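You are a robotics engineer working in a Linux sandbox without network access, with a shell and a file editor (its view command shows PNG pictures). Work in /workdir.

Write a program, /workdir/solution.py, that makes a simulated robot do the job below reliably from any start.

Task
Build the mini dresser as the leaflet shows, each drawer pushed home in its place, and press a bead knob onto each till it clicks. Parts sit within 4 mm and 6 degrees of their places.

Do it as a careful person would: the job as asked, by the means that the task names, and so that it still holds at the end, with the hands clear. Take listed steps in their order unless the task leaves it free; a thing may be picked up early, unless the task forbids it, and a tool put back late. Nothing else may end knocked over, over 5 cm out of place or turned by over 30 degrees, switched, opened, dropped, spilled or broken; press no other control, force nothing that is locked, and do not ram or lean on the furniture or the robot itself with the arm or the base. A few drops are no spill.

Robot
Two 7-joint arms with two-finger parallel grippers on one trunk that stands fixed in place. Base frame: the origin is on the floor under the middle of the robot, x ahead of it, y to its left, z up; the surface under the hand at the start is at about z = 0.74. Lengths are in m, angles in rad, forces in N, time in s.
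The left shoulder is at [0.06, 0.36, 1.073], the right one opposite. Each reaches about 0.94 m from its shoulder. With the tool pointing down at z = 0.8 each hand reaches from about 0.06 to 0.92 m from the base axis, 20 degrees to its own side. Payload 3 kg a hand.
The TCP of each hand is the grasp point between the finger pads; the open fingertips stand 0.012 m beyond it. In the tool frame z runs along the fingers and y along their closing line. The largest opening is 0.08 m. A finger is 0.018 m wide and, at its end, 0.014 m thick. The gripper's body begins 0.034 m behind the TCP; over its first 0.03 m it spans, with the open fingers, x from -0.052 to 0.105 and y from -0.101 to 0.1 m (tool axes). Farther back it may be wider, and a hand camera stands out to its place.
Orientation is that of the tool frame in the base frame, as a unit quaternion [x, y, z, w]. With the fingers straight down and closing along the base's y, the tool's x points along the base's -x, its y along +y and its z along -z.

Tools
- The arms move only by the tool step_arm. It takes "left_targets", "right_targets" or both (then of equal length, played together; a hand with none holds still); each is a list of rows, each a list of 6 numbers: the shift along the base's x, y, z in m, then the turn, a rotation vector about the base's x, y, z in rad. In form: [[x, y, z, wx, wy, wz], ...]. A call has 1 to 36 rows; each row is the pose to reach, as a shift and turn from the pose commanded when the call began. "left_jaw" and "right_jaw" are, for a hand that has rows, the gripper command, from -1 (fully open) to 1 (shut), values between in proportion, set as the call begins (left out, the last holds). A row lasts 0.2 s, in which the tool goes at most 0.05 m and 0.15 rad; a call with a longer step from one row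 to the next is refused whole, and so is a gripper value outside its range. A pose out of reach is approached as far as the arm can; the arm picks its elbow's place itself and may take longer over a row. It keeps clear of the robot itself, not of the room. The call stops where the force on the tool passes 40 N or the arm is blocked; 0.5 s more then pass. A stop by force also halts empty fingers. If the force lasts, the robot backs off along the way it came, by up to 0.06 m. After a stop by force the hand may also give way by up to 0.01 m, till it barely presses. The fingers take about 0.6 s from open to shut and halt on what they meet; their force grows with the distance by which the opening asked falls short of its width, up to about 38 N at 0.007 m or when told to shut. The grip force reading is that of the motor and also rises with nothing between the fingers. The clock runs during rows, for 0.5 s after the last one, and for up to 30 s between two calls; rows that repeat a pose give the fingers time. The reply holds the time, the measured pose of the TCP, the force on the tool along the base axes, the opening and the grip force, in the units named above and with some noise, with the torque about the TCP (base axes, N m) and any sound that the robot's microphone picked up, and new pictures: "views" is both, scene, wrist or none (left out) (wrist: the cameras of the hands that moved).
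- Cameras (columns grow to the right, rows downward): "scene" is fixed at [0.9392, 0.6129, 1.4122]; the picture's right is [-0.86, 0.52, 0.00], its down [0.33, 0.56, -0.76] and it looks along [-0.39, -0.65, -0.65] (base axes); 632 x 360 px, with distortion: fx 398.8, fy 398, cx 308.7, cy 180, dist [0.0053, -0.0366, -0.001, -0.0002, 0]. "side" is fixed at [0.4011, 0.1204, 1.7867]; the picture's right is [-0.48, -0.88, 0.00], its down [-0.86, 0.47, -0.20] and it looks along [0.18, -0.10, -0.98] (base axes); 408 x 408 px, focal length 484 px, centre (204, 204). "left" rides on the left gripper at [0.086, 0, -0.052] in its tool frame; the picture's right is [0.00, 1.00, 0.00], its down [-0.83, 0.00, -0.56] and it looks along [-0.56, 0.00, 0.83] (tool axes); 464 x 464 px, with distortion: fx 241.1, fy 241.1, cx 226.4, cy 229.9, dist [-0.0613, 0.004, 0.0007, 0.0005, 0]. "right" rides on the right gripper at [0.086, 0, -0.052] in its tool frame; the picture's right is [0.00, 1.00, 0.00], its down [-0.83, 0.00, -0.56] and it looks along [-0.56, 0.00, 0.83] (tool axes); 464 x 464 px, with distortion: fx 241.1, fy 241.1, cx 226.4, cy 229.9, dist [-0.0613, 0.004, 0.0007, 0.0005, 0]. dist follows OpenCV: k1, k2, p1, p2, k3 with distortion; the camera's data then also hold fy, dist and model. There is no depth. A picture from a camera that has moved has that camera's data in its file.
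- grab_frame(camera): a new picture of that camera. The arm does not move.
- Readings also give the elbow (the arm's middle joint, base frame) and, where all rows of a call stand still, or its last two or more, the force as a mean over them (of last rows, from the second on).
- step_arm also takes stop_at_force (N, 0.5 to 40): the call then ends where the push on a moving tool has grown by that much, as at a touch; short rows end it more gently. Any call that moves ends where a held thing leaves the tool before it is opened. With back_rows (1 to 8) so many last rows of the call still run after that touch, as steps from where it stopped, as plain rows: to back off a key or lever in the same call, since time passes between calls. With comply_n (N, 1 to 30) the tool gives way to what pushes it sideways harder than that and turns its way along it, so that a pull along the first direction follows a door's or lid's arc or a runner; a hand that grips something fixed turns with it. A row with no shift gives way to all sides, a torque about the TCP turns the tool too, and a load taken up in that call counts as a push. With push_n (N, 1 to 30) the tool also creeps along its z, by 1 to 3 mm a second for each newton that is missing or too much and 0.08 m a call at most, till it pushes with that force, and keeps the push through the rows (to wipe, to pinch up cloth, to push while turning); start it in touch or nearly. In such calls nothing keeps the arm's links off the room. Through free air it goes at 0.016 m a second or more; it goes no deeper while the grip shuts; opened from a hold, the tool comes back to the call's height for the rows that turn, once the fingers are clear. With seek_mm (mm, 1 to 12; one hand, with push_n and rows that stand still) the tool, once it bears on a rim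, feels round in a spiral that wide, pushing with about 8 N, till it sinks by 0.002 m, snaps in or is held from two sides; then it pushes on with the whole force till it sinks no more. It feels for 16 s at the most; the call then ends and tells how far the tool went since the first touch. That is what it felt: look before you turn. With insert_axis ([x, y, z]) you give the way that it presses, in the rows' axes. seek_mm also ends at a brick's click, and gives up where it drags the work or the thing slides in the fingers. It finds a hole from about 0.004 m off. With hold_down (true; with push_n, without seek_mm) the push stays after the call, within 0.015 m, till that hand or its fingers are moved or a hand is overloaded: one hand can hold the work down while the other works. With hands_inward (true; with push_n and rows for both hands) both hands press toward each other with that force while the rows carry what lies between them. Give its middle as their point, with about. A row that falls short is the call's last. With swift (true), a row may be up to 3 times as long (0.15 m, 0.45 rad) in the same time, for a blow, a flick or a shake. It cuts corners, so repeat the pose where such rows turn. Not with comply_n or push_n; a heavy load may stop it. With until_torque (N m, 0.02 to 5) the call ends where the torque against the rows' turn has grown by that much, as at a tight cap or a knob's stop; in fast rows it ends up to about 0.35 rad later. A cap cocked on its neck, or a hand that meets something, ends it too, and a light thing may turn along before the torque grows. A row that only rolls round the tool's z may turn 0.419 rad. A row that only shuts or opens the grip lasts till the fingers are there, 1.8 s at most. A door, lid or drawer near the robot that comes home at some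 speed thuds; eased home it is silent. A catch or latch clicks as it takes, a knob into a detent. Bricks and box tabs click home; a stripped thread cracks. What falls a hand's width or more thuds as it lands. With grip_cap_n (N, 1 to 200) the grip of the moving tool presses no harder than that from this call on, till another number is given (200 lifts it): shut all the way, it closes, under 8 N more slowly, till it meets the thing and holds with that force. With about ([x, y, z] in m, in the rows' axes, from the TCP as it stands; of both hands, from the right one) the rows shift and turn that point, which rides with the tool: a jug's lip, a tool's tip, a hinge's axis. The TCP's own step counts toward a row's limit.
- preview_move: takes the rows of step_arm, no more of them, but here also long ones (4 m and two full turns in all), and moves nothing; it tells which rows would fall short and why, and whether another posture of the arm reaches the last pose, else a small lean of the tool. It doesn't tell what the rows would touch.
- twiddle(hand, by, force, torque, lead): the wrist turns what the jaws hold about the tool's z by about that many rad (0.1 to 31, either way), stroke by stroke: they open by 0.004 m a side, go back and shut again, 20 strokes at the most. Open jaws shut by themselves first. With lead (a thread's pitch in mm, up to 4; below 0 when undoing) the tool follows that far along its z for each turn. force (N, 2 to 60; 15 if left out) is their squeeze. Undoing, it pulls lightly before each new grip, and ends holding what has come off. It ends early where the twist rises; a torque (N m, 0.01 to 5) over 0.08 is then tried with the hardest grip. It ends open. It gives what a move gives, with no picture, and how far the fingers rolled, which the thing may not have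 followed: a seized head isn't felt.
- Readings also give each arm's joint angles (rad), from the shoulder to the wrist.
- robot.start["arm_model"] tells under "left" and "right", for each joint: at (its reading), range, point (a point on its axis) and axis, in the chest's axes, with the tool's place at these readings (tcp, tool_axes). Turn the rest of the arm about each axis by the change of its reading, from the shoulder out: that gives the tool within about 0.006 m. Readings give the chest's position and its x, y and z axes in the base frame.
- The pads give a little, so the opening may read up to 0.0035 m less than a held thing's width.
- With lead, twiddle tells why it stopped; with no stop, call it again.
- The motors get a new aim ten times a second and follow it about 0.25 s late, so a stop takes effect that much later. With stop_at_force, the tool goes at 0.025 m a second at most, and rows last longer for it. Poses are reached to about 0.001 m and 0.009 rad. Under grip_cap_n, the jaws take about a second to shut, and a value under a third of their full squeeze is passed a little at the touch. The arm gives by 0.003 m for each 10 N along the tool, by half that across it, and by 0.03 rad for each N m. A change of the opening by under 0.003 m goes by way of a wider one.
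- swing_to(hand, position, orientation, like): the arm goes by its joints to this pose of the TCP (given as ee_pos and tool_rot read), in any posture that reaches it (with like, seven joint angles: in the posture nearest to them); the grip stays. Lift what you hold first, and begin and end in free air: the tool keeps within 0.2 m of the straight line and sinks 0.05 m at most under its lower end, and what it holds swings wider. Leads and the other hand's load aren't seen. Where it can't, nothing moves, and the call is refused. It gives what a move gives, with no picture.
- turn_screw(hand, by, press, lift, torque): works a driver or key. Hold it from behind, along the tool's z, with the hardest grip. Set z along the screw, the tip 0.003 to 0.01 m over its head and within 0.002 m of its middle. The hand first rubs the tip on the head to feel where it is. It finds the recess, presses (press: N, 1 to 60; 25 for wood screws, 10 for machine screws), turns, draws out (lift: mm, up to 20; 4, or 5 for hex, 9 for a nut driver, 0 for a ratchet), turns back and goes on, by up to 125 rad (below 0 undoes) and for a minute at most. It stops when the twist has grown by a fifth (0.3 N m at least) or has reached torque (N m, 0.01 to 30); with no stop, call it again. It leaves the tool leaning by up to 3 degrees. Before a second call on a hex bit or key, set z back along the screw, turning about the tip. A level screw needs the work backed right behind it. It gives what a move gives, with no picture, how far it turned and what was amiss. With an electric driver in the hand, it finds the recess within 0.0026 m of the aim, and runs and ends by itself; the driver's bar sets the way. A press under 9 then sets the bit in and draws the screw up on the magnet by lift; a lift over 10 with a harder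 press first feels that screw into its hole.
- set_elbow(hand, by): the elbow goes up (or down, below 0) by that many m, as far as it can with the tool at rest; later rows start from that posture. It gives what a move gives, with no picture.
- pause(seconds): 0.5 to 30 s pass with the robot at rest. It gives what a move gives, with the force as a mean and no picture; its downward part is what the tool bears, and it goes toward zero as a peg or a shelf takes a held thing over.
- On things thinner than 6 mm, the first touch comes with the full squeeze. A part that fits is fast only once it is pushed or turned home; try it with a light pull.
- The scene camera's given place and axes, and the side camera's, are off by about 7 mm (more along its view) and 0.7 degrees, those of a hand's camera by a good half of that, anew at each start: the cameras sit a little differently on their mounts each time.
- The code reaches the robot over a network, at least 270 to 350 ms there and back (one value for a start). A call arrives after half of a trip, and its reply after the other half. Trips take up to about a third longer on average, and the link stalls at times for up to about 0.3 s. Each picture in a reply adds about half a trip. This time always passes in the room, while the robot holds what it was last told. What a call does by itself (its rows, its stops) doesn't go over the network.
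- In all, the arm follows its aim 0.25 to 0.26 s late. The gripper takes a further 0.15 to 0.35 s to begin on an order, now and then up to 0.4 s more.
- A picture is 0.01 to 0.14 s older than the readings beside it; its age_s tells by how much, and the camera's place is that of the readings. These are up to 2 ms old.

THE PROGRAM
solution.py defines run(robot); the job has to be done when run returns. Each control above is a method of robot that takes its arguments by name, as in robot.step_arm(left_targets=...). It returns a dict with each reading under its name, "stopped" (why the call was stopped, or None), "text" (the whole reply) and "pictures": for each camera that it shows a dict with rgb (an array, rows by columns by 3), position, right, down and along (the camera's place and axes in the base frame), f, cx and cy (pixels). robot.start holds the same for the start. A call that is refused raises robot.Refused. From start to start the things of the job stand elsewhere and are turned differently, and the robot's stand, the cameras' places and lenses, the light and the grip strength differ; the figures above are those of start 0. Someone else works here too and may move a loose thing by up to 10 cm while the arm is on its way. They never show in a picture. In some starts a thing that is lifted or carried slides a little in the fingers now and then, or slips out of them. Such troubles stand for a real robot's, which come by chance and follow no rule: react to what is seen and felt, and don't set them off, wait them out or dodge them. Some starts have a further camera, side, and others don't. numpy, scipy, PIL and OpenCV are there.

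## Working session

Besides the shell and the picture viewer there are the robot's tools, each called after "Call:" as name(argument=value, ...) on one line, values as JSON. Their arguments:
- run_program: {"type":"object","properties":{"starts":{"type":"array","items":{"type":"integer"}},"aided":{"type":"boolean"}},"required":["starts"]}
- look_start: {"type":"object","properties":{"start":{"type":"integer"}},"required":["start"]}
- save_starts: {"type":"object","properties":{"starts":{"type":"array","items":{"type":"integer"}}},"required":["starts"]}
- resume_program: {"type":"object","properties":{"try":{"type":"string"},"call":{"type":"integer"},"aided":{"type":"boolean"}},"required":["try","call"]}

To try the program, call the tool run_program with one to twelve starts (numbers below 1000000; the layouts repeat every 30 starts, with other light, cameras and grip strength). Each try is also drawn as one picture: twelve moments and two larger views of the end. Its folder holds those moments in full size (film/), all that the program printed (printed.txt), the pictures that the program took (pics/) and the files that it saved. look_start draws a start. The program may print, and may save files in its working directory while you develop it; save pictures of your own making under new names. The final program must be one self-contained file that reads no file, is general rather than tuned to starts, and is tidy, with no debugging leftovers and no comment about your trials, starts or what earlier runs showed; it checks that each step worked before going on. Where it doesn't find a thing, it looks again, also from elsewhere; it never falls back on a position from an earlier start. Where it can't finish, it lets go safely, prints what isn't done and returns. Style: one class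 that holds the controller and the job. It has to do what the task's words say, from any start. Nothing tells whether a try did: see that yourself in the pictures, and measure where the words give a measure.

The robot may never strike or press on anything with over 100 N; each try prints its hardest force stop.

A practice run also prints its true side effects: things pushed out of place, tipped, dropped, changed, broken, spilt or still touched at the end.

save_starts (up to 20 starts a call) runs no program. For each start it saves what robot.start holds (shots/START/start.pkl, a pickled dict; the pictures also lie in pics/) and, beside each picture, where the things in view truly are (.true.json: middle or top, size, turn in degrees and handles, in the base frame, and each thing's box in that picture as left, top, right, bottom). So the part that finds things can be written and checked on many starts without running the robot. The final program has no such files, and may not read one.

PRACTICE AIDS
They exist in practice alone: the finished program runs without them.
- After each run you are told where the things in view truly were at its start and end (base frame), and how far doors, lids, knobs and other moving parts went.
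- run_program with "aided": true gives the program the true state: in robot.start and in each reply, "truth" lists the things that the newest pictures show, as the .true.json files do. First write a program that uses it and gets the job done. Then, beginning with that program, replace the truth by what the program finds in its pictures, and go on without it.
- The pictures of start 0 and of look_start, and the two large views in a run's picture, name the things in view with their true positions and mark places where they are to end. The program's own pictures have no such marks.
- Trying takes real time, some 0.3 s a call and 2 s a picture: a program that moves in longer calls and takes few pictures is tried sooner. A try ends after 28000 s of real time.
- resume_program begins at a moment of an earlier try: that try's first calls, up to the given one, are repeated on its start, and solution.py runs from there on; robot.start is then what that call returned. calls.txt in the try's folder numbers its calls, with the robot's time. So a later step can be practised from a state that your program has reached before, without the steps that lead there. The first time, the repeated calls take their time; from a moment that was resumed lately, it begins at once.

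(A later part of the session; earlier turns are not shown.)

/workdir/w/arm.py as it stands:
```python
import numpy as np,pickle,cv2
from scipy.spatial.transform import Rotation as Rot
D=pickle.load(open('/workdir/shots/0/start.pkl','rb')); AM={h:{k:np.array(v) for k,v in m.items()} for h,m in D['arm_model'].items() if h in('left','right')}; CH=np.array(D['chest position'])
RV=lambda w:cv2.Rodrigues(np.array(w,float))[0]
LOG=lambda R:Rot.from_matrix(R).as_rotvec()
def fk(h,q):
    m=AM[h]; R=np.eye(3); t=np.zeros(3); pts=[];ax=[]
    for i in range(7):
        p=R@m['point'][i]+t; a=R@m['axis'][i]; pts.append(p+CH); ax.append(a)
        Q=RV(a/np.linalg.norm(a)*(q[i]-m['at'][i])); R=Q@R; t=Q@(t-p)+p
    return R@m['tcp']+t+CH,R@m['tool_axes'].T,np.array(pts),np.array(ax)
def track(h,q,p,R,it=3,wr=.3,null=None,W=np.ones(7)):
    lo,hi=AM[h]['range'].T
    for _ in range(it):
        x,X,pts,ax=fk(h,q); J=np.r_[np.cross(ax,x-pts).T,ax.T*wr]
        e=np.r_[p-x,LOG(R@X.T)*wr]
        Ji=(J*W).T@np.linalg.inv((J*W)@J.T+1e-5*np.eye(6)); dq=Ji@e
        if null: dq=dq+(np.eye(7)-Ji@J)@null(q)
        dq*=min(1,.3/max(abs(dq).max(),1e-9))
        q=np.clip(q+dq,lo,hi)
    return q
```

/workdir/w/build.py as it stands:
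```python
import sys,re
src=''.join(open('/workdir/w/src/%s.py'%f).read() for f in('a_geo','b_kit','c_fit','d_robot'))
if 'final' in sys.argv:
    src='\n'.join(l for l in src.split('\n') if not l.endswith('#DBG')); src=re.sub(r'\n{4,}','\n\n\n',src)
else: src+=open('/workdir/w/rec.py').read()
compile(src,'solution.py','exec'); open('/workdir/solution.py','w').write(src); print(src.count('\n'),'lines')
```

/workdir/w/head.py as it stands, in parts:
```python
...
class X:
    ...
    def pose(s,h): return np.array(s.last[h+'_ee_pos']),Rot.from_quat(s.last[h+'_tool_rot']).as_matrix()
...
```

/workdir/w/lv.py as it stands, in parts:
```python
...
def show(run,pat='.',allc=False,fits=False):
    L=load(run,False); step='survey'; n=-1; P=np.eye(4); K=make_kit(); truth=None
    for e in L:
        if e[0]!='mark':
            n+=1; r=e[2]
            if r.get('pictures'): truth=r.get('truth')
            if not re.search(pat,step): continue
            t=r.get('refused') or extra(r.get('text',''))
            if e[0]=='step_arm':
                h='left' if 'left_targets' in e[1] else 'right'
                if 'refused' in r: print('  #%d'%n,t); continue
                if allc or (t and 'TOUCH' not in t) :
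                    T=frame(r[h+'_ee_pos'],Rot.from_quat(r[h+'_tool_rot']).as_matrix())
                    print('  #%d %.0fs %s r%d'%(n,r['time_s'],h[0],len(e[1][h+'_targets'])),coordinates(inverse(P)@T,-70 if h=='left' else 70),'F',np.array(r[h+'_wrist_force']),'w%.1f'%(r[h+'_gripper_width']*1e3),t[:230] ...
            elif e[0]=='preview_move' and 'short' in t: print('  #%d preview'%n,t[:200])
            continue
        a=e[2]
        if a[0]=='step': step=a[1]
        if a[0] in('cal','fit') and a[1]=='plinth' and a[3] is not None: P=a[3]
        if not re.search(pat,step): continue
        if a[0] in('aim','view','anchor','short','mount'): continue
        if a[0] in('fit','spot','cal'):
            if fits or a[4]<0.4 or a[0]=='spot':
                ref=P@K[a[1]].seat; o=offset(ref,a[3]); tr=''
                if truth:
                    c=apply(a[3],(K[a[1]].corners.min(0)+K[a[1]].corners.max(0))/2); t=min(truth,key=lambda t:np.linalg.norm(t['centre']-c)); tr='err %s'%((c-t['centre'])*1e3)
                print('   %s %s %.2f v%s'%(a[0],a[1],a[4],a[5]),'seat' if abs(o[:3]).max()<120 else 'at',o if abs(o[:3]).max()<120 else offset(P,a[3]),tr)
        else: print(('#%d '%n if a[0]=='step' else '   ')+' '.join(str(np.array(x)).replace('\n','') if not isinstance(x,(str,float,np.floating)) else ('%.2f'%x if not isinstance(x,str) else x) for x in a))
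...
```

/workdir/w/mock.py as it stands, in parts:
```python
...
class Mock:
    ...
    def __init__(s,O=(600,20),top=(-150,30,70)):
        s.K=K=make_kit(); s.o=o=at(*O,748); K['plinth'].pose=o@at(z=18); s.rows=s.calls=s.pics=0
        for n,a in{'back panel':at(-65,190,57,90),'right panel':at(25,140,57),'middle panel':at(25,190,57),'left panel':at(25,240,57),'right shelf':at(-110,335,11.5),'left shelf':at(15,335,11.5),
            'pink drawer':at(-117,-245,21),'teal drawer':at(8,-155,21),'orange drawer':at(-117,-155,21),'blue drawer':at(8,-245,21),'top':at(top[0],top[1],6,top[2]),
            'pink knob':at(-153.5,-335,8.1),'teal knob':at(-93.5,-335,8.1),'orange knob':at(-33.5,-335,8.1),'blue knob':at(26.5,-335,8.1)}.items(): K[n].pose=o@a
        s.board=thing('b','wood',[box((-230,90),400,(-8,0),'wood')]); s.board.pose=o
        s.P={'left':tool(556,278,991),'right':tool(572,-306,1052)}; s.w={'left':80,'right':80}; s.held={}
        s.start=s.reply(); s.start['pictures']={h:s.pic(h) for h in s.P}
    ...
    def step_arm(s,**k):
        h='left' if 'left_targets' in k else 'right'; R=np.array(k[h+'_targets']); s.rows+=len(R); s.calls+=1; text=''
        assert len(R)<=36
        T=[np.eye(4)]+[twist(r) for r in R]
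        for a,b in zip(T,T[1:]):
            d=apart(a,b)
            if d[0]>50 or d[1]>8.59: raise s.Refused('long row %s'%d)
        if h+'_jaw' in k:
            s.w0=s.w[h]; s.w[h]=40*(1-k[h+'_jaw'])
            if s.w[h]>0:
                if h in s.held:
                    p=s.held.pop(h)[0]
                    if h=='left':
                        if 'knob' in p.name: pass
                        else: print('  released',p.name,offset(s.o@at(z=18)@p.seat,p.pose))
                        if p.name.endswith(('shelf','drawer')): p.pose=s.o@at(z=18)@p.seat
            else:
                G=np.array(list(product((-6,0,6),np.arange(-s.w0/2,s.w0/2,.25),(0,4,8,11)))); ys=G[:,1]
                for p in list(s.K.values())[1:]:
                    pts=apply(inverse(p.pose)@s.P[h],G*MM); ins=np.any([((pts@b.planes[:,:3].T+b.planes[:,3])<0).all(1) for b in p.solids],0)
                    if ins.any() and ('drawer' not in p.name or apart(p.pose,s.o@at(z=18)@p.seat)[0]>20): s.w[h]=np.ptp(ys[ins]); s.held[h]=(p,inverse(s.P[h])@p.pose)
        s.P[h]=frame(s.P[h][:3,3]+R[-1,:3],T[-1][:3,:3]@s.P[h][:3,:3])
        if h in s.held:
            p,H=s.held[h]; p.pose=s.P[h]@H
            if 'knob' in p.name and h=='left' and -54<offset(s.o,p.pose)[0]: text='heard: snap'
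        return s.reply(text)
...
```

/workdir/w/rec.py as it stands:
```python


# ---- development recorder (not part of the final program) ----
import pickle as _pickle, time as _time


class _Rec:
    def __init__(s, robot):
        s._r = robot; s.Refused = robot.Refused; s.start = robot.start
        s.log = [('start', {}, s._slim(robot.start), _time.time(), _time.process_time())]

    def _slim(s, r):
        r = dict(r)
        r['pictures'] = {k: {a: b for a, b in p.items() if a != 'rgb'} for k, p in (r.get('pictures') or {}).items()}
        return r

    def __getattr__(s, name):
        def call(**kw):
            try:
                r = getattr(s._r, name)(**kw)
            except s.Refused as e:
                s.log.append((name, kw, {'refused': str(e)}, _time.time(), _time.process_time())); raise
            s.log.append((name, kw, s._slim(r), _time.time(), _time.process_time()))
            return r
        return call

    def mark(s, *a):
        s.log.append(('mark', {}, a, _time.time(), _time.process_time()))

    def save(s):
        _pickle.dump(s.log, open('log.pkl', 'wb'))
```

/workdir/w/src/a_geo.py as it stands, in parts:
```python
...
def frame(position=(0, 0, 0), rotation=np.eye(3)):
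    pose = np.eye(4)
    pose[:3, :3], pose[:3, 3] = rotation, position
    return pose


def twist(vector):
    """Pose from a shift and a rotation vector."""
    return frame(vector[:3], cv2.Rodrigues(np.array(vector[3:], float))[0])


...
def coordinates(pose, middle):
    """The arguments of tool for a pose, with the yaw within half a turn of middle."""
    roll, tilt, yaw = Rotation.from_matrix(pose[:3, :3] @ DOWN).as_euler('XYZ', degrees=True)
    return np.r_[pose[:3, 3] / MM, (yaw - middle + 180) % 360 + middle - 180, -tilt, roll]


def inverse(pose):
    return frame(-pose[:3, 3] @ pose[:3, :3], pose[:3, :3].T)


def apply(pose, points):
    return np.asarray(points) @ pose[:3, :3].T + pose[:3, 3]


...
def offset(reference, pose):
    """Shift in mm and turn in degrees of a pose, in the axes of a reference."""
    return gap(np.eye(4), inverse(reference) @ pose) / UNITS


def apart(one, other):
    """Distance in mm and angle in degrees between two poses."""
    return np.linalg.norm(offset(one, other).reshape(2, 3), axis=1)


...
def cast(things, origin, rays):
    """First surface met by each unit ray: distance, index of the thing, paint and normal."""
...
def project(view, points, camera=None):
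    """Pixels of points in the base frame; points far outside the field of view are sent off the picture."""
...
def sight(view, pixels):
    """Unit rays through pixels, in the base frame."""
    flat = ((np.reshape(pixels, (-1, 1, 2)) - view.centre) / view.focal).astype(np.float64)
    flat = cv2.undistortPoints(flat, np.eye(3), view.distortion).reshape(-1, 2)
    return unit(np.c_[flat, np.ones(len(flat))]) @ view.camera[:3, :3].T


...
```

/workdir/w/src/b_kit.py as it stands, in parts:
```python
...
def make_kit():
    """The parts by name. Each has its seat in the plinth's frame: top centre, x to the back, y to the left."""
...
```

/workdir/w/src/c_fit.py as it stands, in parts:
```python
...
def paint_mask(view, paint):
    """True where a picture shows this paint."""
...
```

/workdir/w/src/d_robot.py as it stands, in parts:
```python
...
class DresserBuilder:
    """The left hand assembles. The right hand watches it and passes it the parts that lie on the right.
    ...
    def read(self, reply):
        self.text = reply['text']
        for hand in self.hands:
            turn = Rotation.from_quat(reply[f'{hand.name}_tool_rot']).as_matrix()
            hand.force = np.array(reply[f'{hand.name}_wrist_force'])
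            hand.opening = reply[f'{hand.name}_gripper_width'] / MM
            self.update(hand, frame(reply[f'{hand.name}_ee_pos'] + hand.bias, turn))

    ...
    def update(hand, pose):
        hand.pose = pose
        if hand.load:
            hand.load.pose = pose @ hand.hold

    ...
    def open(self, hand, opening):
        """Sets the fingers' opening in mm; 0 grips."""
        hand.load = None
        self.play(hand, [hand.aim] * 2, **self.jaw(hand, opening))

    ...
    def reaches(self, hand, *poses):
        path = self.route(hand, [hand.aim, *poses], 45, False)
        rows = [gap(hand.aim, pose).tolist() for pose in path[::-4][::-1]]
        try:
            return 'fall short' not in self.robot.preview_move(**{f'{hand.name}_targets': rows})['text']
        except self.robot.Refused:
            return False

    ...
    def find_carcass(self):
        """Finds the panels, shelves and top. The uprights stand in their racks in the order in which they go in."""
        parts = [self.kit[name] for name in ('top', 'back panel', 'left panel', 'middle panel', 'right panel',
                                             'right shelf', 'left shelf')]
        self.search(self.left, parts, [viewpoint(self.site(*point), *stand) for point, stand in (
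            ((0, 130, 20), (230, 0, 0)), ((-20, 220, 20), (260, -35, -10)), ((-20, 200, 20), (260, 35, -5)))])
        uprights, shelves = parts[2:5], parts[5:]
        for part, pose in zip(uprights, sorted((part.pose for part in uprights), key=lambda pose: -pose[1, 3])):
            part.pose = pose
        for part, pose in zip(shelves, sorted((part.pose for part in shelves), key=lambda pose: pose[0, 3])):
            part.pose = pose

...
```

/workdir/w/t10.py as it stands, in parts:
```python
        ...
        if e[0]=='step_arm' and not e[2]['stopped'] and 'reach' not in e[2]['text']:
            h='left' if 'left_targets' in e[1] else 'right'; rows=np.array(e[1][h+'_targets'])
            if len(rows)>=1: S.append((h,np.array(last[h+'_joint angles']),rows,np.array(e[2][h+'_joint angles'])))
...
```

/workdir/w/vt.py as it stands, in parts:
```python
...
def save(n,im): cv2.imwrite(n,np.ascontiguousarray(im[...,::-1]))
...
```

Call:
run_program(starts=[21], aided=true)

```text
start 21: the program ran to its end; ended at 25 s after 13 calls; force stops 0; side effects: none; picture: runs/014_start21/film.png
truly, at the start (base frame, m): side panel middle [0.76, 0.182, 0.805], turned 0.0 degrees; middle panel middle [0.76, 0.135, 0.805], turned 0.0 degrees; side panel middle [0.76, 0.088, 0.805], turned -180.0 degrees; wide panel middle [0.67, 0.135, 0.805], turned -90.0 degrees; card shelf middle [0.75, 0.28, 0.759], turned -90.0 degrees; card shelf middle [0.625, 0.28, 0.759], turned -90.0 degrees; dresser top middle [0.551, 0.151, 0.761], turned -103.0 degrees; card drawer middle [0.618, -0.3, 0.769], turned -90.0 degrees; card drawer middle [0.743, -0.21, 0.769], turned -90.0 degrees; card drawer middle [0.618, -0.21, 0.769], turned -90.0 degrees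; card drawer middle [0.743, -0.3, 0.769], turned -90.0 degrees; bead knob middle [0.762, -0.39, 0.756], turned -90.0 degrees; bead knob middle [0.702, -0.39, 0.756], turned -90.0 degrees; bead knob middle [0.642, -0.39, 0.756], turned -90.0 degrees; bead knob middle [0.582, -0.39, 0.756], turned -90.0 degrees; mini dresser board middle [0.665, -0.055, 0.75], turned -90.0 degrees
truly, at the end (base frame, m): side panel middle [0.76, 0.182, 0.805], turned 0.0 degrees; middle panel middle [0.76, 0.135, 0.805], turned 0.0 degrees; side panel middle [0.76, 0.088, 0.805], turned -180.0 degrees; wide panel middle [0.67, 0.135, 0.805], turned -90.0 degrees; card shelf middle [0.75, 0.28, 0.759], turned -90.0 degrees; card shelf middle [0.625, 0.28, 0.759], turned -90.0 degrees; dresser top middle [0.551, 0.151, 0.761], turned -103.0 degrees; card drawer middle [0.618, -0.3, 0.769], turned -90.0 degrees; card drawer middle [0.743, -0.21, 0.769], turned -90.0 degrees; card drawer middle [0.618, -0.21, 0.769], turned -90.0 degrees; card drawer middle [0.743, -0.3, 0.769], turned -90.0 degrees; bead knob middle [0.762, -0.39, 0.756], turned -90.0 degrees; bead knob middle [0.702, -0.39, 0.756], turned -90.0 degrees; bead knob middle [0.642, -0.39, 0.756], turned -90.0 degrees; bead knob middle [0.582, -0.39, 0.756], turned -90.0 degrees; mini dresser board middle [0.665, -0.055, 0.75], turned -90.0 degrees
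s 0.0 [0.5393, -0.2558, 1.0113] [0. 1. 0. 0.] [0.1109, -0.3461, 1.3959] [0.12, -0.096, 0.093, 2.346, 0.012, 0.892, 0.204] | 
mv 1.7 [0.4895, -0.1559, 0.9297] [ 0.     1.    -0.001  0.   ] [0.1405, -0.32, 1.3871] [0.227, 0.01, 0.216, 2.466, -0.007, 0.667, 0.449] | 
el0 2.9 [0.4897, -0.1562, 0.9299] [-0.001  1.     0.     0.   ] [0.1405, -0.32, 1.3871] [0.227, 0.01, 0.216, 2.466, -0.003, 0.667, 0.445] | right hand out of reach, approached as far as the arm can: row 1
yaw 6.2 [0.4894, -0.1552, 0.9307] [-0.682  0.731  0.001 -0.002] [0.1403, -0.3265, 1.3882] [0.218, 0.01, 0.225, 2.464, -0.003, 0.672, -1.052] | 
el1 7.3 [0.4893, -0.1552, 0.9307] [-0.682  0.731  0.001 -0.002] [0.1403, -0.3265, 1.3882] [0.22, 0.009, 0.225, 2.464, -0.003, 0.672, -1.052] | right hand out of reach, approached as far as the arm can: row 1
el2 8.4 [0.4893, -0.1552, 0.9307] [-0.682  0.731  0.001 -0.002] [0.1403, -0.3265, 1.3882] [0.22, 0.009, 0.225, 2.464, -0.003, 0.672, -1.052] | right hand out of reach, approached as far as the arm can: row 1
hold 9.7 [0.4893, -0.1552, 0.9307] [-0.682  0.731  0.001 -0.002] [0.1403, -0.3265, 1.3882] [0.22, 0.009, 0.225, 2.464, -0.003, 0.672, -1.052] | 
yaw 12.9 [0.4893, -0.1559, 0.9309] [ 0.998 -0.071  0.001  0.002] [0.1403, -0.3265, 1.3882] [0.211, 0.007, 0.234, 2.466, -0.009, 0.668, -2.55] | 
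el3 14.0 [0.4893, -0.1559, 0.9309] [ 0.997 -0.072  0.001  0.002] [0.1403, -0.3265, 1.3882] [0.211, 0.009, 0.234, 2.466, -0.009, 0.668, -2.545] | 
el4 15.2 [0.4893, -0.1559, 0.9309] [ 0.997 -0.072  0.001  0.002] [0.1403, -0.3265, 1.3882] [0.211, 0.009, 0.234, 2.466, -0.009, 0.668, -2.545] | right hand out of reach, approached as far as the arm can: row 1
yaw 20.8 [0.489, -0.1565, 0.9308] [ 0.001  1.    -0.001  0.   ] [0.1403, -0.3265, 1.3882] [0.223, 0.007, 0.22, 2.468, -0.005, 0.667, 0.45] | 
el5 21.9 [0.4891, -0.1564, 0.9308] [-0.001  1.    -0.001  0.   ] [0.1403, -0.3265, 1.3882] [0.223, 0.007, 0.22, 2.468, -0.005, 0.668, 0.445] | right hand out of reach, approached as far as the arm can: row 1
hold 23.1 [0.4891, -0.1564, 0.9308] [-0.001  1.    -0.001  0.   ] [0.1403, -0.3265, 1.3882] [0.223, 0.007, 0.22, 2.468, -0.005, 0.668, 0.445] | 
sw 24.8 [0.4891, -0.1564, 0.9308] [-0.001  1.    -0.001  0.   ] [0.1403, -0.3265, 1.3882] [0.223, 0.007, 0.22, 2.468, -0.005, 0.668, 0.445] |
```

```bash
cd /workdir && cat > solution.py <<'E'
import numpy as np
def run(robot):
    def show(t,r): print(t,r['time_s'],r['right_ee_pos'],np.round(r['right_tool_rot'],3),r['right_elbow'],r['right_joint angles'],'|',' '.join(l for l in r['text'].split('\n') if not l.startswith(('left','right_','right j','chest','time_s')))[:100])
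    def mv(d,n): return robot.step_arm(right_targets=[list(np.array(d)*(i+1)/n) for i in range(n)])
    show('mv',mv([0.1,0.0,-0.16,0,0,0],5))
    show('yaw',mv([0,0,0,0,0,2.5],20))
    show('el1',robot.set_elbow(hand='right',by=0.2))
    show('hold',mv([0,0,0,0,0,0],2))
    show('yaw',mv([0,0,0,0,0,-2.5],20))
    show('el3',robot.set_elbow(hand='right',by=0.01))
    show('el4',robot.set_elbow(hand='right',by=0.2))
    show('el-',robot.set_elbow(hand='right',by=-0.03))
    show('el4',robot.set_elbow(hand='right',by=0.2))
    show('mv',mv([-0.25,0.05,0.14,0,0,0.8],9))
    show('el5',robot.set_elbow(hand='right',by=0.2))
    r=mv([0,0,0,0,0,0],2); show('hold',r)
    q=np.array(r['right_joint angles']); q[0]-=0.6; q[2]+=0.6; q[4]+=0.3
    show('sw',robot.swing_to(hand='right',position=r['right_ee_pos'],orientation=r['right_tool_rot'],like=list(q)))
E
```

```text
(no output)
```

Call:
run_program(starts=[21], aided=true)

```text
start 21: the program ran to its end; ended at 27 s after 13 calls; force stops 0; side effects: none; picture: runs/015_start21/film.png
truly, at the start (base frame, m): side panel middle [0.76, 0.182, 0.805], turned 0.0 degrees; middle panel middle [0.76, 0.135, 0.805], turned 0.0 degrees; side panel middle [0.76, 0.088, 0.805], turned -180.0 degrees; wide panel middle [0.67, 0.135, 0.805], turned -90.0 degrees; card shelf middle [0.75, 0.28, 0.759], turned -90.0 degrees; card shelf middle [0.625, 0.28, 0.759], turned -90.0 degrees; dresser top middle [0.551, 0.151, 0.761], turned -103.0 degrees; card drawer middle [0.618, -0.3, 0.769], turned -90.0 degrees; card drawer middle [0.743, -0.21, 0.769], turned -90.0 degrees; card drawer middle [0.618, -0.21, 0.769], turned -90.0 degrees; card drawer middle [0.743, -0.3, 0.769], turned -90.0 degrees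; bead knob middle [0.762, -0.39, 0.756], turned -90.0 degrees; bead knob middle [0.702, -0.39, 0.756], turned -90.0 degrees; bead knob middle [0.642, -0.39, 0.756], turned -90.0 degrees; bead knob middle [0.582, -0.39, 0.756], turned -90.0 degrees; mini dresser board middle [0.665, -0.055, 0.75], turned -90.0 degrees
truly, at the end (base frame, m): side panel middle [0.76, 0.182, 0.805], turned 0.0 degrees; middle panel middle [0.76, 0.135, 0.805], turned 0.0 degrees; side panel middle [0.76, 0.088, 0.805], turned -180.0 degrees; wide panel middle [0.67, 0.135, 0.805], turned -90.0 degrees; card shelf middle [0.75, 0.28, 0.759], turned -90.0 degrees; card shelf middle [0.625, 0.28, 0.759], turned -90.0 degrees; dresser top middle [0.551, 0.151, 0.761], turned -103.0 degrees; card drawer middle [0.618, -0.3, 0.769], turned -90.0 degrees; card drawer middle [0.743, -0.21, 0.769], turned -90.0 degrees; card drawer middle [0.618, -0.21, 0.769], turned -90.0 degrees; card drawer middle [0.743, -0.3, 0.769], turned -90.0 degrees; bead knob middle [0.762, -0.39, 0.756], turned -90.0 degrees; bead knob middle [0.702, -0.39, 0.756], turned -90.0 degrees; bead knob middle [0.642, -0.39, 0.756], turned -90.0 degrees; bead knob middle [0.582, -0.39, 0.756], turned -90.0 degrees; mini dresser board middle [0.665, -0.055, 0.75], turned -90.0 degrees
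mv 1.7 [0.6403, -0.2563, 0.8501] [ 0.     1.     0.    -0.001] [0.2725, -0.327, 1.3211] [0.112, 0.45, 0.066, 2.072, -0.049, 0.623, 0.209] | 
yaw 6.5 [0.6399, -0.2563, 0.8504] [ 0.95  -0.312  0.001  0.002] [0.2802, -0.3917, 1.3141] [-0.328, 0.511, 0.51, 2.059, -0.405, 0.667, -2.056] | 
el1 7.9 [0.64, -0.2562, 0.8506] [ 0.949 -0.315  0.     0.   ] [0.2753, -0.3733, 1.3144] [-0.19, 0.48, 0.368, 2.066, -0.281, 0.642, -2.135] | right hand out of reach, approached as far as the arm can: row 1
hold 9.1 [0.64, -0.2563, 0.8505] [ 0.949 -0.315  0.     0.001] [0.2753, -0.3733, 1.3144] [-0.19, 0.48, 0.368, 2.066, -0.283, 0.642, -2.133] | 
yaw 13.9 [0.6387, -0.2558, 0.8513] [-0.001  1.     0.002  0.002] [0.2677, -0.3161, 1.3226] [0.243, 0.443, -0.065, 2.082, 0.052, 0.614, 0.14] | 
el3 15.0 [0.6387, -0.2559, 0.8513] [-0.003  1.     0.002  0.002] [0.2677, -0.3161, 1.3226] [0.243, 0.443, -0.065, 2.082, 0.052, 0.614, 0.138] | 
el4 16.2 [0.6387, -0.2559, 0.8513] [-0.003  1.     0.002  0.002] [0.2677, -0.3161, 1.3226] [0.243, 0.443, -0.065, 2.082, 0.052, 0.614, 0.136] | right hand out of reach, approached as far as the arm can: row 1
el- 18.1 [0.6389, -0.2556, 0.8511] [0.001 1.    0.    0.   ] [0.2393, -0.2054, 1.2956] [0.949, 0.623, -0.789, 2.042, 0.656, 0.745, -0.251] | 
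el4 19.8 [0.6391, -0.256, 0.8512] [0.001 1.    0.    0.   ] [0.2597, -0.283, 1.3237] [0.487, 0.466, -0.309, 2.073, 0.23, 0.634, 0.024] | right hand out of reach, approached as far as the arm can: row 1
mv 22.5 [0.3897, -0.2079, 0.9897] [-0.392  0.92   0.     0.001] [0.0119, -0.4144, 1.3939] [0.62, -0.468, -0.197, 2.763, -0.117, 0.84, -0.284] | 
el5 23.6 [0.3894, -0.2078, 0.9899] [-0.391  0.92   0.002 -0.001] [0.0115, -0.4153, 1.39] [0.621, -0.466, -0.197, 2.761, -0.115, 0.843, -0.284] | right hand out of reach, approached as far as the arm can: row 1
hold 24.8 [0.3894, -0.2078, 0.9899] [-0.391  0.92   0.002 -0.001] [0.0115, -0.4153, 1.39] [0.621, -0.466, -0.197, 2.761, -0.115, 0.843, -0.284] | 
sw 26.7 [0.3896, -0.2075, 0.9897] [-0.392  0.92   0.003 -0.002] [-0.0173, -0.3413, 1.3925] [0.119, -0.476, 0.326, 2.756, 0.204, 0.855, -0.527] |
```

```bash
cd /workdir/w && cat > fast.py <<'E'
# fast.py [layout numbers] : kinematic mock with arm model and perfect vision
import sys,os,numpy as np,time
import arm
src=open('/workdir/solution.py').read(); exec(compile(src,'/workdir/solution.py','exec'))
np.set_printoptions(suppress=True,precision=2,linewidth=200)
LAY=[((685,-5),(-175,-28,-176)),((585,45),(-176,143,-91)),((535,45),(-197,80,87)),((735,45),(-163,25,-27)),((585,95),(-170,-20,-162)),((535,95),(-150,164,87)),((635,95),(-211,167,91)),((535,95),(-163,200,75)),((735,95),(-151,93,-87)),((585,-5),(-151,57,-96)),((585,95),(-160,-3,-20)),((735,95),(-190,134,78)),((635,95),(-172,115,143)),((585,-55),(-163,190,-90)),((585,-5),(-163,190,-90)),((685,45),(-160,-10,119)),((585,95),(-170,151,-129)),((685,45),(-176,146,31)),((635,45),(-163,190,-90)),((535,45),(-163,190,-90)),((635,95),(-176,159,-146)),((735,-55),(-184,206,-103)),((535,45),(-124,-29,-94)),((685,45),(-193,206,-81)),((735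,45),(-163,190,-90)),((535,95),(-183,131,-170)),((585,-55),(-172,124,12)),((735,45),(-196,97,-98)),((585,45),(-151,69,-75)),((535,95),(-186,107,-109)),((535,-55),(-190,30,10)),((735,-55),(-140,-20,100))]
def segd(a,b,c,d):
    t=np.linspace(0,1,8)[:,None]; return np.linalg.norm((a+t*(b-a))[:,None]-(c+t*(d-c))[None],axis=2).min()
class Mock:
    class Refused(Exception): pass
    def __init__(s,O,top):
        s.K=K=make_kit(); s.o=o=at(*O,748); K['plinth'].pose=o@at(z=18); s.rows=s.calls=s.pics=0; s.step='survey'; s.worst={}
        for n,a in{'back panel':at(-65,190,57,90),'right panel':at(25,140,57),'middle panel':at(25,190,57),'left panel':at(25,240,57),'right shelf':at(-110,335,11.5),'left shelf':at(15,335,11.5),
            'pink drawer':at(-117,-245,21),'teal drawer':at(8,-155,21),'orange drawer':at(-117,-155,21),'blue drawer':at(8,-245,21),'top':at(top[0],top[1],6,top[2]+90),
            'pink knob':at(-153.5,-335,8.1),'teal knob':at(-93.5,-335,8.1),'orange knob':at(-33.5,-335,8.1),'blue knob':at(26.5,-335,8.1)}.items(): K[n].pose=o@a
        for n,a in EXTRA.items(): K[n].pose=o@at(*a)
        s.q={h:arm.AM[h]['at'].copy() for h in('left','right')}; s.P={h:frame(*arm.fk(h,s.q[h])[:2]) for h in s.q}; s.w={'left':80,'right':80}; s.held={}
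        s.start=s.reply(); s.start['pictures']={h:s.pic(h) for h in s.P}; s.start['arm_model']=arm.D['arm_model']; s.start['chest position']=arm.CH
    def reply(s,text=''):
        r={'text':text,'stopped':None,'pictures':{}}
        for h,P in s.P.items(): r.update({h+'_ee_pos':list(P[:3,3]),h+'_tool_rot':list(Rotation.from_matrix(P[:3,:3]).as_quat()),h+'_wrist_force':[0,0,0],h+'_gripper_width':s.w[h]*MM,h+'_joint angles':list(s.q[h]),h+'_elbow':list(arm.fk(h,s.q[h])[2][3])})
        return r
    def pic(s,h):
        s.pics+=1; C=s.P[h]@MOUNT
        return dict(rgb=np.zeros((8,8,3),np.uint8),position=C[:3,3],right=C[:3,0],down=C[:3,1],along=C[:3,2],f=241,cx=230,cy=230)
    def grab_frame(s,camera): return {'pictures':{camera:s.pic(camera)}}
    def note(s,k,v,h):
        if k not in s.worst or v<s.worst[k][0]: s.worst[k]=(v,s.step,coordinates(inverse(s.o@at(z=18))@s.P[h],-70 if h=='left' else 70).round().astype(int))
    def check(s,h):
        q=s.q[h]; lo,hi=arm.AM[h]['range'].T; m=np.minimum(q-lo,hi-q); s.note(h[0]+' limit j%d'%(m.argmin()+1),m.min(),h) if m.min()<0.15 else None
        if q[3]<0.85: s.note(h[0]+' stretch',q[3],h)
        F={g:arm.fk(g,s.q[g]) for g in s.q}
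        if h=='right':
            v=F[h][2][3][1]-s.o[1,3]+0.51
            if v<0.06: s.note('wall',v,h)
        S={g:[(F[g][2][3],F[g][2][4]),(F[g][2][4],F[g][2][6]),(F[g][2][6],F[g][0]-0.1*F[g][1][:,2])] for g in F}
        d=min(segd(*a,*b) for a in S['left'] for b in S['right'])
        if d<0.22: s.note('arms',d,h)
        z=F[h][2][4][2]-0.748
        if z<0.17: s.note(h[0]+' wrist z',z,h)
    def follow(s,h,R,real):
        q=s.q[h]; P0=s.P[h]; short=0
        for r in R:
            G=frame(P0[:3,3]+r[:3],twist(r)[:3,:3]@P0[:3,:3]); q1=arm.track(h,q,G[:3,3],G[:3,:3],it=3 if real else 12); P=frame(*arm.fk(h,q1)[:2]); d=apart(P,G)
            if d[0]>1: q1=arm.track(h,q1,G[:3,3],G[:3,:3],it=8); P=frame(*arm.fk(h,q1)[:2]); d=apart(P,G)
            bad=d[0]>2 or d[1]>1; short=max(short,d[0] if bad else 0)
            if real:
                s.q[h]=q1; s.P[h]=G; s.check(h)
                if np.abs(q1-q).max()>0.5: s.note(h[0]+' jump',-np.abs(q1-q).max(),h)
                if bad: s.note(h[0]+' SHORT',-d[0],h)
            q=q1
        return short
    def preview_move(s,**k):
        h='left' if 'left_targets' in k else 'right'
        return {'text':'fall short' if s.follow(h,np.array(k[h+'_targets']),False) else 'ok'}
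    def swing_to(s,hand,position,orientation,like):
        h=hand; G=frame(position,Rotation.from_quat(orientation).as_matrix()); like=np.array(like); q=arm.track(h,like,G[:3,3],G[:3,:3],it=40,null=lambda q:.3*(like-q)); q=arm.track(h,q,G[:3,3],G[:3,:3]); q0=s.q[h]; P0=s.P[h]
        assert apart(frame(*arm.fk(h,q)[:2]),G)[0]<1,'swing'
        for t in np.linspace(0,1,12):
            s.q[h]=q0+t*(q-q0); s.P[h]=frame(*arm.fk(h,s.q[h])[:2]); s.check(h); s.note(h[0]+' swing dev',-np.linalg.norm(s.P[h][:3,3]-(P0[:3,3]*(1-t)+t*G[:3,3])),h)
        s.P[h]=G; s.calls+=1; s.swings=getattr(s,'swings',0)+1
        return s.reply()
    def step_arm(s,**k):
        h='left' if 'left_targets' in k else 'right'; R=np.array(k[h+'_targets']); s.rows+=len(R); s.calls+=1; text=''
        assert len(R)<=36
        T=[np.eye(4)]+[twist(r) for r in R]
        for a,b in zip(T,T[1:]):
            d=apart(a,b)
            if d[0]>50 or d[1]>8.59: raise s.Refused('long row %s'%d)
        if h+'_jaw' in k:
            s.w0=s.w[h]; s.w[h]=40*(1-k[h+'_jaw'])
            if s.w[h]>0:
                if h in s.held:
                    p=s.held.pop(h)[0]; n=B.kit[s.step]
                    if h=='left' and offset(s.o,p.pose)[0]>-90 and abs(offset(s.o,p.pose)[1])<70: p.pose=s.o@at(z=18)@n.seat
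            else:
                G=np.array(list(product((-6,0,6),np.arange(-s.w0/2,s.w0/2,.25),(0,4,8,11)))); ys=G[:,1]
                for p in list(s.K.values())[1:]:
                    pts=apply(inverse(p.pose)@s.P[h],G*MM); ins=np.any([((pts@b.planes[:,:3].T+b.planes[:,3])<0).all(1) for b in p.solids],0)
                    if ins.any() and ('drawer' not in p.name or apart(p.pose,s.o@at(z=18)@p.seat)[0]>20): s.w[h]=np.ptp(ys[ins]); s.held[h]=(p,inverse(s.P[h])@p.pose)
        s.follow(h,R,True)
        if h in s.held:
            p,H=s.held[h]; p.pose=s.P[h]@H
            if 'knob' in p.name and h=='left' and -54<offset(s.o,p.pose)[0]: text='heard: snap'
        return s.reply(text)
def refine(item,views,*a,**k):
    item.pose=m.K[item.name].pose; return 1.0
def overlap(*a,**k): return 1.0
def spot(item,*a,**k): return 1.0,m.K[item.name].pose
def calibrate(views,plinth): return np.eye(4),1.0
def shade(view,pose,points):
    p=np.array(points)
    if abs(p[0,0])>30: return 10 if p[0,0]>0 else 100
    return 10 if p[0,0]>0 and np.abs(p[:,1]).max()<2 else 100
def mark(self,*a):
    if a[0]=='step': m.step=a[1]
DresserBuilder.mark=mark; DresserBuilder.note=lambda *a:None
EXTRA=eval(os.environ.get('EXTRA','{}'))
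for i in (map(int,sys.argv[1:]) if sys.argv[1:] else range(len(LAY))):
    m=Mock(*LAY[i]); print('==',i,LAY[i]); B=DresserBuilder(m); B.run(); print('  calls',m.calls,'rows',m.rows,'pics',m.pics,'swings',getattr(m,'swings',0))
    for k,v in sorted(m.worst.items()): print('   %s %.3f'%(k,v[0]),*v[1:])
E
python build.py && time python fast.py 5 21
```

```text
1190 lines
== 5 ((535, 95), (-150, 164, 87))
left shelf: the left shelf lies where it cannot be gripped
left shelf: the left shelf lies where it cannot be gripped
Not done: left shelf, top, pink drawer, teal drawer, orange drawer, blue drawer, pink knob, teal knob, orange knob, blue knob
  calls 74 rows 515 pics 38 swings 0
   l SHORT -99.053 right shelf [-59 -30  54   0  22   0]
   l jump -1.319 right shelf [-147  335   63    0   14    0]
   l limit j1 0.000 right shelf [-145  173   55    0   14    0]
   l limit j4 0.000 right shelf [-136  311  135    0   13    0]
   l limit j5 0.000 left shelf [-129  180  161    0   22    0]
   l limit j6 0.065 left shelf [-119   99  127    0   22    0]
   r SHORT -6.250 left shelf [-140 -270  200   60   18   28]
   r limit j4 0.000 back panel [-159 -228  208   59   18   28]
   r limit j7 0.000 survey [-20  53 159 -69   0   0]
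   wall -0.058 left shelf [-140 -270  200   60   18   28]
== 21 ((735, -55), (-184, 206, -103))
back panel: the back panel lies where it cannot be gripped
back panel: the back panel lies where it cannot be gripped
Not done: back panel, right panel, middle panel, left panel, right shelf, left shelf, top, pink drawer, teal drawer, orange drawer, blue drawer, pink knob, teal knob, orange knob, blue knob
  calls 14 rows 176 pics 13 swings 0
   l SHORT -266.999 survey [  0  57 159 -90   0   0]
   l limit j2 0.000 survey [-33 -31 150  37   0   0]
   l limit j4 0.000 survey [-29 -46 157  56   0   0]
   l stretch 0.105 survey [-29 -46 157  56   0   0]
   r SHORT -12.310 survey [ -5   0 193   0 -20   0]
   r stretch 0.441 survey [ -5   0 193   1 -20   0]
real	0m6.792s
user	0m6.723s
sys	0m0.124s
```

```bash
cd /workdir/w && python - <<'E'
s=open('arm.py').read()
s=s[:s.index('def track')]+'''def track(h,q,p,R,it=3,wr=.3,null=None):
    lo,hi=AM[h]['range'].T.copy(); lo[3]=0.48
    for _ in range(it):
        x,X,pts,ax=fk(h,q); J=np.r_[np.cross(ax,x-pts).T,ax.T*wr]
        e=np.r_[p-x,LOG(R@X.T)*wr]; W=np.ones(7)
        for k in range(3):
            Ji=(J*W).T@np.linalg.inv((J*W)@J.T+(1e-5+0.5*e@e)*np.eye(6)); dq=Ji@e
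            if null: dq=dq+(np.eye(7)-Ji@J)@(null(q)*W)
            sat=((q<=lo+1e-9)&(dq<0))|((q>=hi-1e-9)&(dq>0))
            if not sat.any(): break
            W[sat]=0
        dq*=min(1,.3/max(abs(dq).max(),1e-9))
        q=np.clip(q+dq,lo,hi)
    return q
'''
open('arm.py','w').write(s)
E
sed -i 's/it=3 if real else 12/it=4 if real else 14/' fast.py; time python fast.py 5 21 0 2
```

```text
== 5 ((535, 95), (-150, 164, 87))
pink drawer: the pink drawer lies where it cannot be gripped
pink drawer: the pink drawer lies where it cannot be gripped
teal drawer: the teal drawer lies where it cannot be gripped
teal drawer: the teal drawer lies where it cannot be gripped
orange drawer: the orange drawer lies where it cannot be gripped
orange drawer: the orange drawer lies where it cannot be gripped
blue drawer: the blue drawer lies where it cannot be gripped
blue drawer: the blue drawer lies where it cannot be gripped
Not done: pink drawer, teal drawer, orange drawer, blue drawer, pink knob, teal knob, orange knob, blue knob
  calls 118 rows 773 pics 51 swings 0
   l jump -0.548 top [-150  164   53   -3    0    0]
   l limit j4 0.000 right shelf [-147  335  135    0   14    0]
   l limit j6 0.061 right shelf [-147  335   -2    0   14    0]
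   r SHORT -65.769 top [ -71 -220  173    0  -15    0]
   r limit j1 0.000 top [ -86 -221  179   10   -9    5]
   r limit j4 0.000 back panel [-159 -228  208   59   18   28]
   r limit j5 0.000 top [-123 -224  194   36    5   17]
   r limit j6 0.000 top [-196 -231  184   71   14   42]
   r limit j7 0.000 survey [-20  54 159 -70   0   0]
   wall -0.236 top [-233 -235  160   83   10   55]
== 21 ((735, -55), (-184, 206, -103))
pink drawer: the right hand has no free way
pink drawer: the right hand has no free way
blue drawer: the right hand has no free way
blue drawer: the right hand has no free way
Not done: pink drawer, blue drawer, pink knob, blue knob
  calls 266 rows 1493 pics 71 swings 0
   arms 0.215 teal drawer [-195    0   97   90    0    0]
   l SHORT -33.891 survey [ -5   0 193   0 -20   0]
   l jump -0.565 back panel [ 25  11 110 -90   0   0]
   l stretch 0.480 survey [-31  32 203  -1 -18   0]
   r SHORT -3.866 survey [ -5   0 193   0 -20   0]
   r stretch 0.480 survey [ -5   0 193   0 -20   0]
== 0 ((685, -5), (-175, -28, -176))
pink drawer: the right hand has no free way
pink drawer: the right hand has no free way
blue drawer: the right hand has no free way
blue drawer: the right hand has no free way
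Not done: pink drawer, blue drawer, pink knob, blue knob
  calls 266 rows 1514 pics 71 swings 0
   arms 0.215 teal drawer [-195    0   97   90    0    0]
== 2 ((535, 45), (-197, 80, 87))
pink drawer: the pink drawer lies where it cannot be gripped
pink drawer: the pink drawer lies where it cannot be gripped
teal drawer: the teal drawer lies where it cannot be gripped
teal drawer: the teal drawer lies where it cannot be gripped
blue drawer: the right hand has no free way
blue drawer: the right hand has no free way
Not done: pink drawer, teal drawer, blue drawer, pink knob, teal knob, blue knob
  calls 192 rows 1129 pics 61 swings 0
   l jump -0.511 right shelf [-147  335   63    0   14    0]
   l limit j4 0.000 right shelf [-136  311  135    0   13    0]
   l limit j6 0.000 right shelf [-147  335   20    0   14    0]
   r SHORT -98.119 top [ -71 -220  173    0  -15    0]
   r jump -1.192 top [-134 -225  198   43    9   20]
   r limit j1 0.000 orange knob [-138  -52   44    0    0    0]
   r limit j4 0.000 back panel [-157 -259  220   48   13   20]
   r limit j6 0.000 top [-134 -225  198   43    9   20]
   r limit j7 0.000 orange drawer [ -88 -206  154  -19  -12    0]
   wall -0.221 top [-187 -230  190   68   15   38]
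real	1m10.302s
user	1m10.261s
sys	0m0.161s
```

```bash
cd /workdir/w && python lv.py 013_start63 'knob' -f | cut -c1-150 | head -50; python lv.py 013_start73 'blue drawer' -f | grep "fit blue"; python lv.py 013_start63 'top' -f | grep -v "panel"| cut -c1-150
```

```text
#321 step pink knob 0
   fit pink knob 0.65 v[69] at [-95.4 -335.3 -9.9 -0.2 0.4 -0.3] err [-0.1 -0.0 -1.5]
   spot pink knob 0.63 v[69] at [-95.3 -335.3 -10.0 0.0 0.0 -0.1] err [-0.0 -0.0 -1.6]
   hole pink knob 0.95 -8.50
   fit pink knob 0.51 v[70] seat [-106.2 -28.2 -31.1 0.3 0.4 0.1] err [0.8 1.1 -1.7]
   fit plinth 0.66 v[71] seat [0.0 0.0 0.0 0.0 0.0 0.0] err [7.1 30.4 -31.6]
   fit pink drawer 0.57 v[71] seat [-0.1 0.7 -0.5 0.1 -0.3 -0.3] err [0.7 0.4 -2.1]
   fit pink knob 0.17 v[71] seat [-73.5 -0.2 1.9 -0.3 5.2 -0.1] err [1.4 0.1 -0.8]
   fit pink knob 0.18 v[71] seat [-73.5 -0.2 1.9 -1.1 5.5 0.4] err [1.4 0.1 -0.8]
   setback pink knob the pink knob is not seen in the fingers
#350 step pink knob 1
   fit pink knob 0.58 v[72] seat [-106.8 -28.7 -30.9 0.6 0.7 -0.2] err [0.2 -0.6 -1.5]
   spot pink knob 0.65 v[72] seat [-104.2 -28.7 -30.3 0.0 0.0 180.0] err [2.9 -0.5 -0.9]
   hole pink knob 0.80 8.50
   fit pink knob 0.58 v[72] seat [-106.8 -28.7 -30.8 0.0 0.0 -0.2] err [0.2 -0.6 -1.5]
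   fit pink knob 0.56 v[73] seat [-105.9 -30.4 -30.7 0.0 0.4 0.0] err [1.1 0.8 -1.4]
   fit plinth 0.60 v[74] seat [0.0 0.0 0.0 0.0 0.0 0.0] err [6.9 30.3 -31.6]
   fit pink drawer 0.56 v[74] seat [-0.1 0.9 -0.6 0.1 -0.3 -0.1] err [0.6 0.4 -2.2]
   fit pink knob 0.24 v[74] seat [-74.3 0.2 -1.0 -0.3 0.3 0.1] err [0.5 0.5 -2.7]
   fit pink knob 0.23 v[74] seat [-73.5 0.3 1.0 -1.4 5.2 0.8] err [1.3 0.5 -0.6]
   setback pink knob the pink knob is not seen in the fingers
#379 step teal knob 0
   fit teal knob 0.66 v[75] at [-34.4 -335.3 -9.7 0.0 0.5 0.2] err [0.1 -0.1 -1.3]
   spot teal knob 0.68 v[75] at [-34.3 -335.3 -9.8 0.0 0.0 -0.1] err [0.2 -0.0 -1.4]
   hole teal knob 0.93 -8.50
   fit teal knob 0.64 v[76] seat [-106.4 30.7 -14.3 0.2 -0.1 -0.8] err [0.4 0.4 -1.9]
   fit plinth 0.60 v[77] seat [0.0 0.0 0.0 0.0 0.0 0.0] err [7.1 -30.5 -31.6]
   fit teal drawer 0.91 v[77] seat [0.2 0.2 -0.6 -0.1 -0.4 -0.2] err [1.2 0.4 -2.2]
   fit teal knob 0.30 v[77] seat [-74.9 0.4 -0.5 -0.2 0.9 -0.0] err [0.2 0.3 -3.2]
   fit teal knob 0.28 v[77] seat [-78.0 0.2 -6.6 -1.1 11.7 0.4] err [-2.9 0.2 -9.2]
   setback teal knob the teal knob is not seen in the fingers
#407 step teal knob 1
   fit teal knob 0.54 v[78] seat [-107.2 30.3 -14.4 0.7 0.3 0.1] err [0.9 -0.9 -2.1]
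   spot teal knob 0.68 v[82] seat [-109.7 48.8 -30.6 -0.0 -0.0 -178.1] err [-3.6 20.7 -1.3]
   setback teal knob the teal knob lies where it cannot be gripped
#419 step orange knob 0
   fit orange knob 0.61 v[83] at [-155.5 -335.2 -9.7 -0.2 0.6 0.4] err [-0.5 -0.1 -1.3]
   spot orange knob 0.65 v[83] at [-152.8 -335.2 -9.3 -0.0 -0.0 -179.6] err [2.3 -0.1 -0.9]
   hole orange knob 0.82 8.50
   fit orange knob 0.61 v[83] at [-155.3 -335.2 -9.8 0.0 0.0 0.3] err [-0.3 -0.1 -1.4]
   setback orange knob the orange knob lies where it cannot be gripped
#432 step orange knob 1
   setback orange knob the orange knob lies where it cannot be gripped
#433 step blue knob 0
   fit blue knob 0.22 v[84] at [28.5 -334.9 -10.2 -0.1 0.1 -90.1] err [3.5 0.7 -1.8]
   spot blue knob 0.77 v[84] at [24.0 -336.0 -10.2 0.0 0.0 -1.1] err [-1.0 -0.4 -1.9]
   hole blue knob 1.00 8.50
   fit blue knob 0.66 v[84] at [24.0 -336.3 -10.5 0.0 0.0 178.2] err [-0.9 -0.7 -2.1]
  #438 preview right hand would fall short: row 6, 7, 8, 9 (row 6: joint 7 at its end (1 is at the shoulder); short by 0.001 m and 2.025 rad; another 
   fit blue knob 0.68 v[85] at [27.4 -335.5 -8.9 1.0 0.3 179.6] err [2.4 0.1 -0.5]
   fit blue drawer 0.72 v[74] at [7.7 -245.9 2.1 0.1 0.8 -0.1] err [0.6 0.0 -1.7]
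   fit blue drawer 0.69 v[75] at [-159.5 0.4 3.1 0.4 -1.3 0.1] err [0.7 -0.2 -0.7]
   fit blue drawer 0.60 v[76] seat [-112.6 -0.2 2.5 -0.1 3.1 -0.0] err [0.7 0.2 -0.3]
   fit blue drawer 0.83 v[77] seat [-2.4 -1.0 3.5 -0.2 1.3 -0.5] err [-2.4 -1.1 2.7]
   fit blue drawer 0.79 v[79] seat [-0.2 1.0 0.2 0.2 -0.0 1.1] err [-0.1 1.1 -0.6]
#137 step top 0
   fit top 0.87 v[45] at [-165.1 24.8 -13.2 0.3 -0.2 -116.7] err [-0.4 -0.9 -2.3]
   fit top 0.45 v[46] at [-174.2 38.2 121.8 -31.1 -31.1 -85.6] err [-0.5 -1.7 0.9]
   under 74.00 37.80
   fit plinth 0.83 v[47] seat [0.0 0.0 0.0 0.0 0.0 0.0] err [0.0 0.2 -1.6]
   fit top 0.65 v[47, 48] seat [1.6 1.9 29.8 -0.3 0.2 0.6] err [-0.4 1.2 -3.4]
   slid top [-0.1 0.9 0.4 -0.3 0.3 0.3]
   tops [[-0.3 -0.0] [-0.5 -0.5] [-0.6 -0.4] [-0.6 0.7]]
   lower top [0.1 -0.1 -0.1 -0.0 0.1 -0.0] [-0.1 0.1 1.2]
   fit plinth 0.94 v[49] seat [0.0 0.0 0.0 0.0 0.0 0.0] err [-0.1 0.3 -1.6]
   fit top 0.77 v[49, 50] seat [-0.0 -0.1 -0.7 -0.5 -0.0 -0.1] err [-0.1 0.3 -2.8]
   spot pink drawer 0.57 v[51] at [-117.4 -245.3 2.8 0.0 0.0 0.1] err [-0.1 -0.0 -1.8]
   spot teal drawer 0.82 v[51] at [7.8 -154.7 2.2 0.0 0.0 0.3] err [0.0 0.6 -2.4]
   spot orange drawer 0.73 v[51] at [-117.3 -155.1 2.8 0.0 0.0 0.3] err [-0.0 0.2 -1.8]
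   spot blue drawer 0.69 v[51] at [7.6 -245.1 2.2 0.0 0.0 0.0] err [-0.2 0.2 -2.4]
```

```bash
cd /workdir/w && python - <<'E'
from lv import *
rows=[]
for run,ns in(('013_start63',(69,70,71,77,84)),('013_start73',(80,83,84,90,93))):
    ims=[];ms=[]
    for n in ns:
        V,it,oth=pic(run,n)
        a,b=V.chroma[...,0],V.chroma[...,1]; light=V.rgb.max(2)
        wooden=(np.abs(V.chroma-CHROMA['wood'])<0.08).all(2); lev=np.percentile(light[wooden],70)
        hit=cast([it],V.camera[:3,3],sight(V,np.mgrid[:464,:464][::-1].reshape(2,-1).T)); due=cv2.erode((hit.index==0).reshape(464,464).astype(np.uint8),np.ones((3,3)))>0
        print(run,n,it.name,'lev',lev.round(),'light/lev',np.round(np.percentile(light[due]/lev,[5,50,90]),2).tolist(),'a',np.round(np.percentile(a[due],[10,50,90]).astype(float),2).tolist(),'b',np.round(np.percentile(b[due],[10,50,90]).astype(float),2).tolist())
        m=(light<0.6*lev)&(a>b+0.03)&(a>0.12)&(b>-0.1)&(a<0.6)
        c=np.clip(project(V,it.pose[None,:3,3])[0].astype(int),60,404); cr=lambda im:cv2.resize(im[c[1]-60:c[1]+60,c[0]-60:c[0]+60],None,fx=2,fy=2,interpolation=0)
        ims.append(cr(V.raw)); ms.append(cr(np.dstack([m,paint_mask(V,'brown'),due]).astype(np.uint8)*255))
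    rows+=[np.hstack(ims),np.hstack(ms)]
save('a.png',np.vstack(rows))
E
```

```text
013_start63 69 pink knob lev 179.0 light/lev [0.14, 0.34, 0.45] a [0.26, 0.33, 0.41] b [0.1, 0.21, 0.38]
013_start63 70 pink knob lev 203.0 light/lev [0.31, 0.34, 0.41] a [0.24, 0.32, 0.39] b [0.07, 0.21, 0.29]
013_start63 71 pink knob lev 210.0 light/lev [0.13, 0.26, 0.38] a [0.22, 0.3, 0.4] b [0.05, 0.22, 0.58]
013_start63 77 teal knob lev 199.0 light/lev [0.1, 0.24, 0.3] a [0.24, 0.33, 0.43] b [0.06, 0.18, 0.39]
013_start63 84 blue knob lev 167.0 light/lev [0.24, 0.36, 0.41] a [0.24, 0.3, 0.4] b [0.06, 0.14, 0.33]
013_start73 80 blue knob lev 148.0 light/lev [0.18, 0.39, 0.52] a [0.28, 0.33, 0.37] b [0.11, 0.19, 0.32]
013_start73 83 pink knob lev 145.0 light/lev [0.05, 0.26, 0.37] a [0.23, 0.32, 0.46] b [0.05, 0.16, 0.29]
013_start73 84 pink knob lev 154.0 light/lev [0.1, 0.28, 0.38] a [0.33, 0.38, 0.52] b [-0.03, 0.13, 0.33]
013_start73 90 teal knob lev 153.0 light/lev [0.08, 0.28, 0.39] a [0.14, 0.3, 0.39] b [0.02, 0.15, 0.32]
013_start73 93 orange knob lev 158.0 light/lev [0.05, 0.28, 0.41] a [0.24, 0.31, 0.44] b [0.06, 0.15, 0.28]
```

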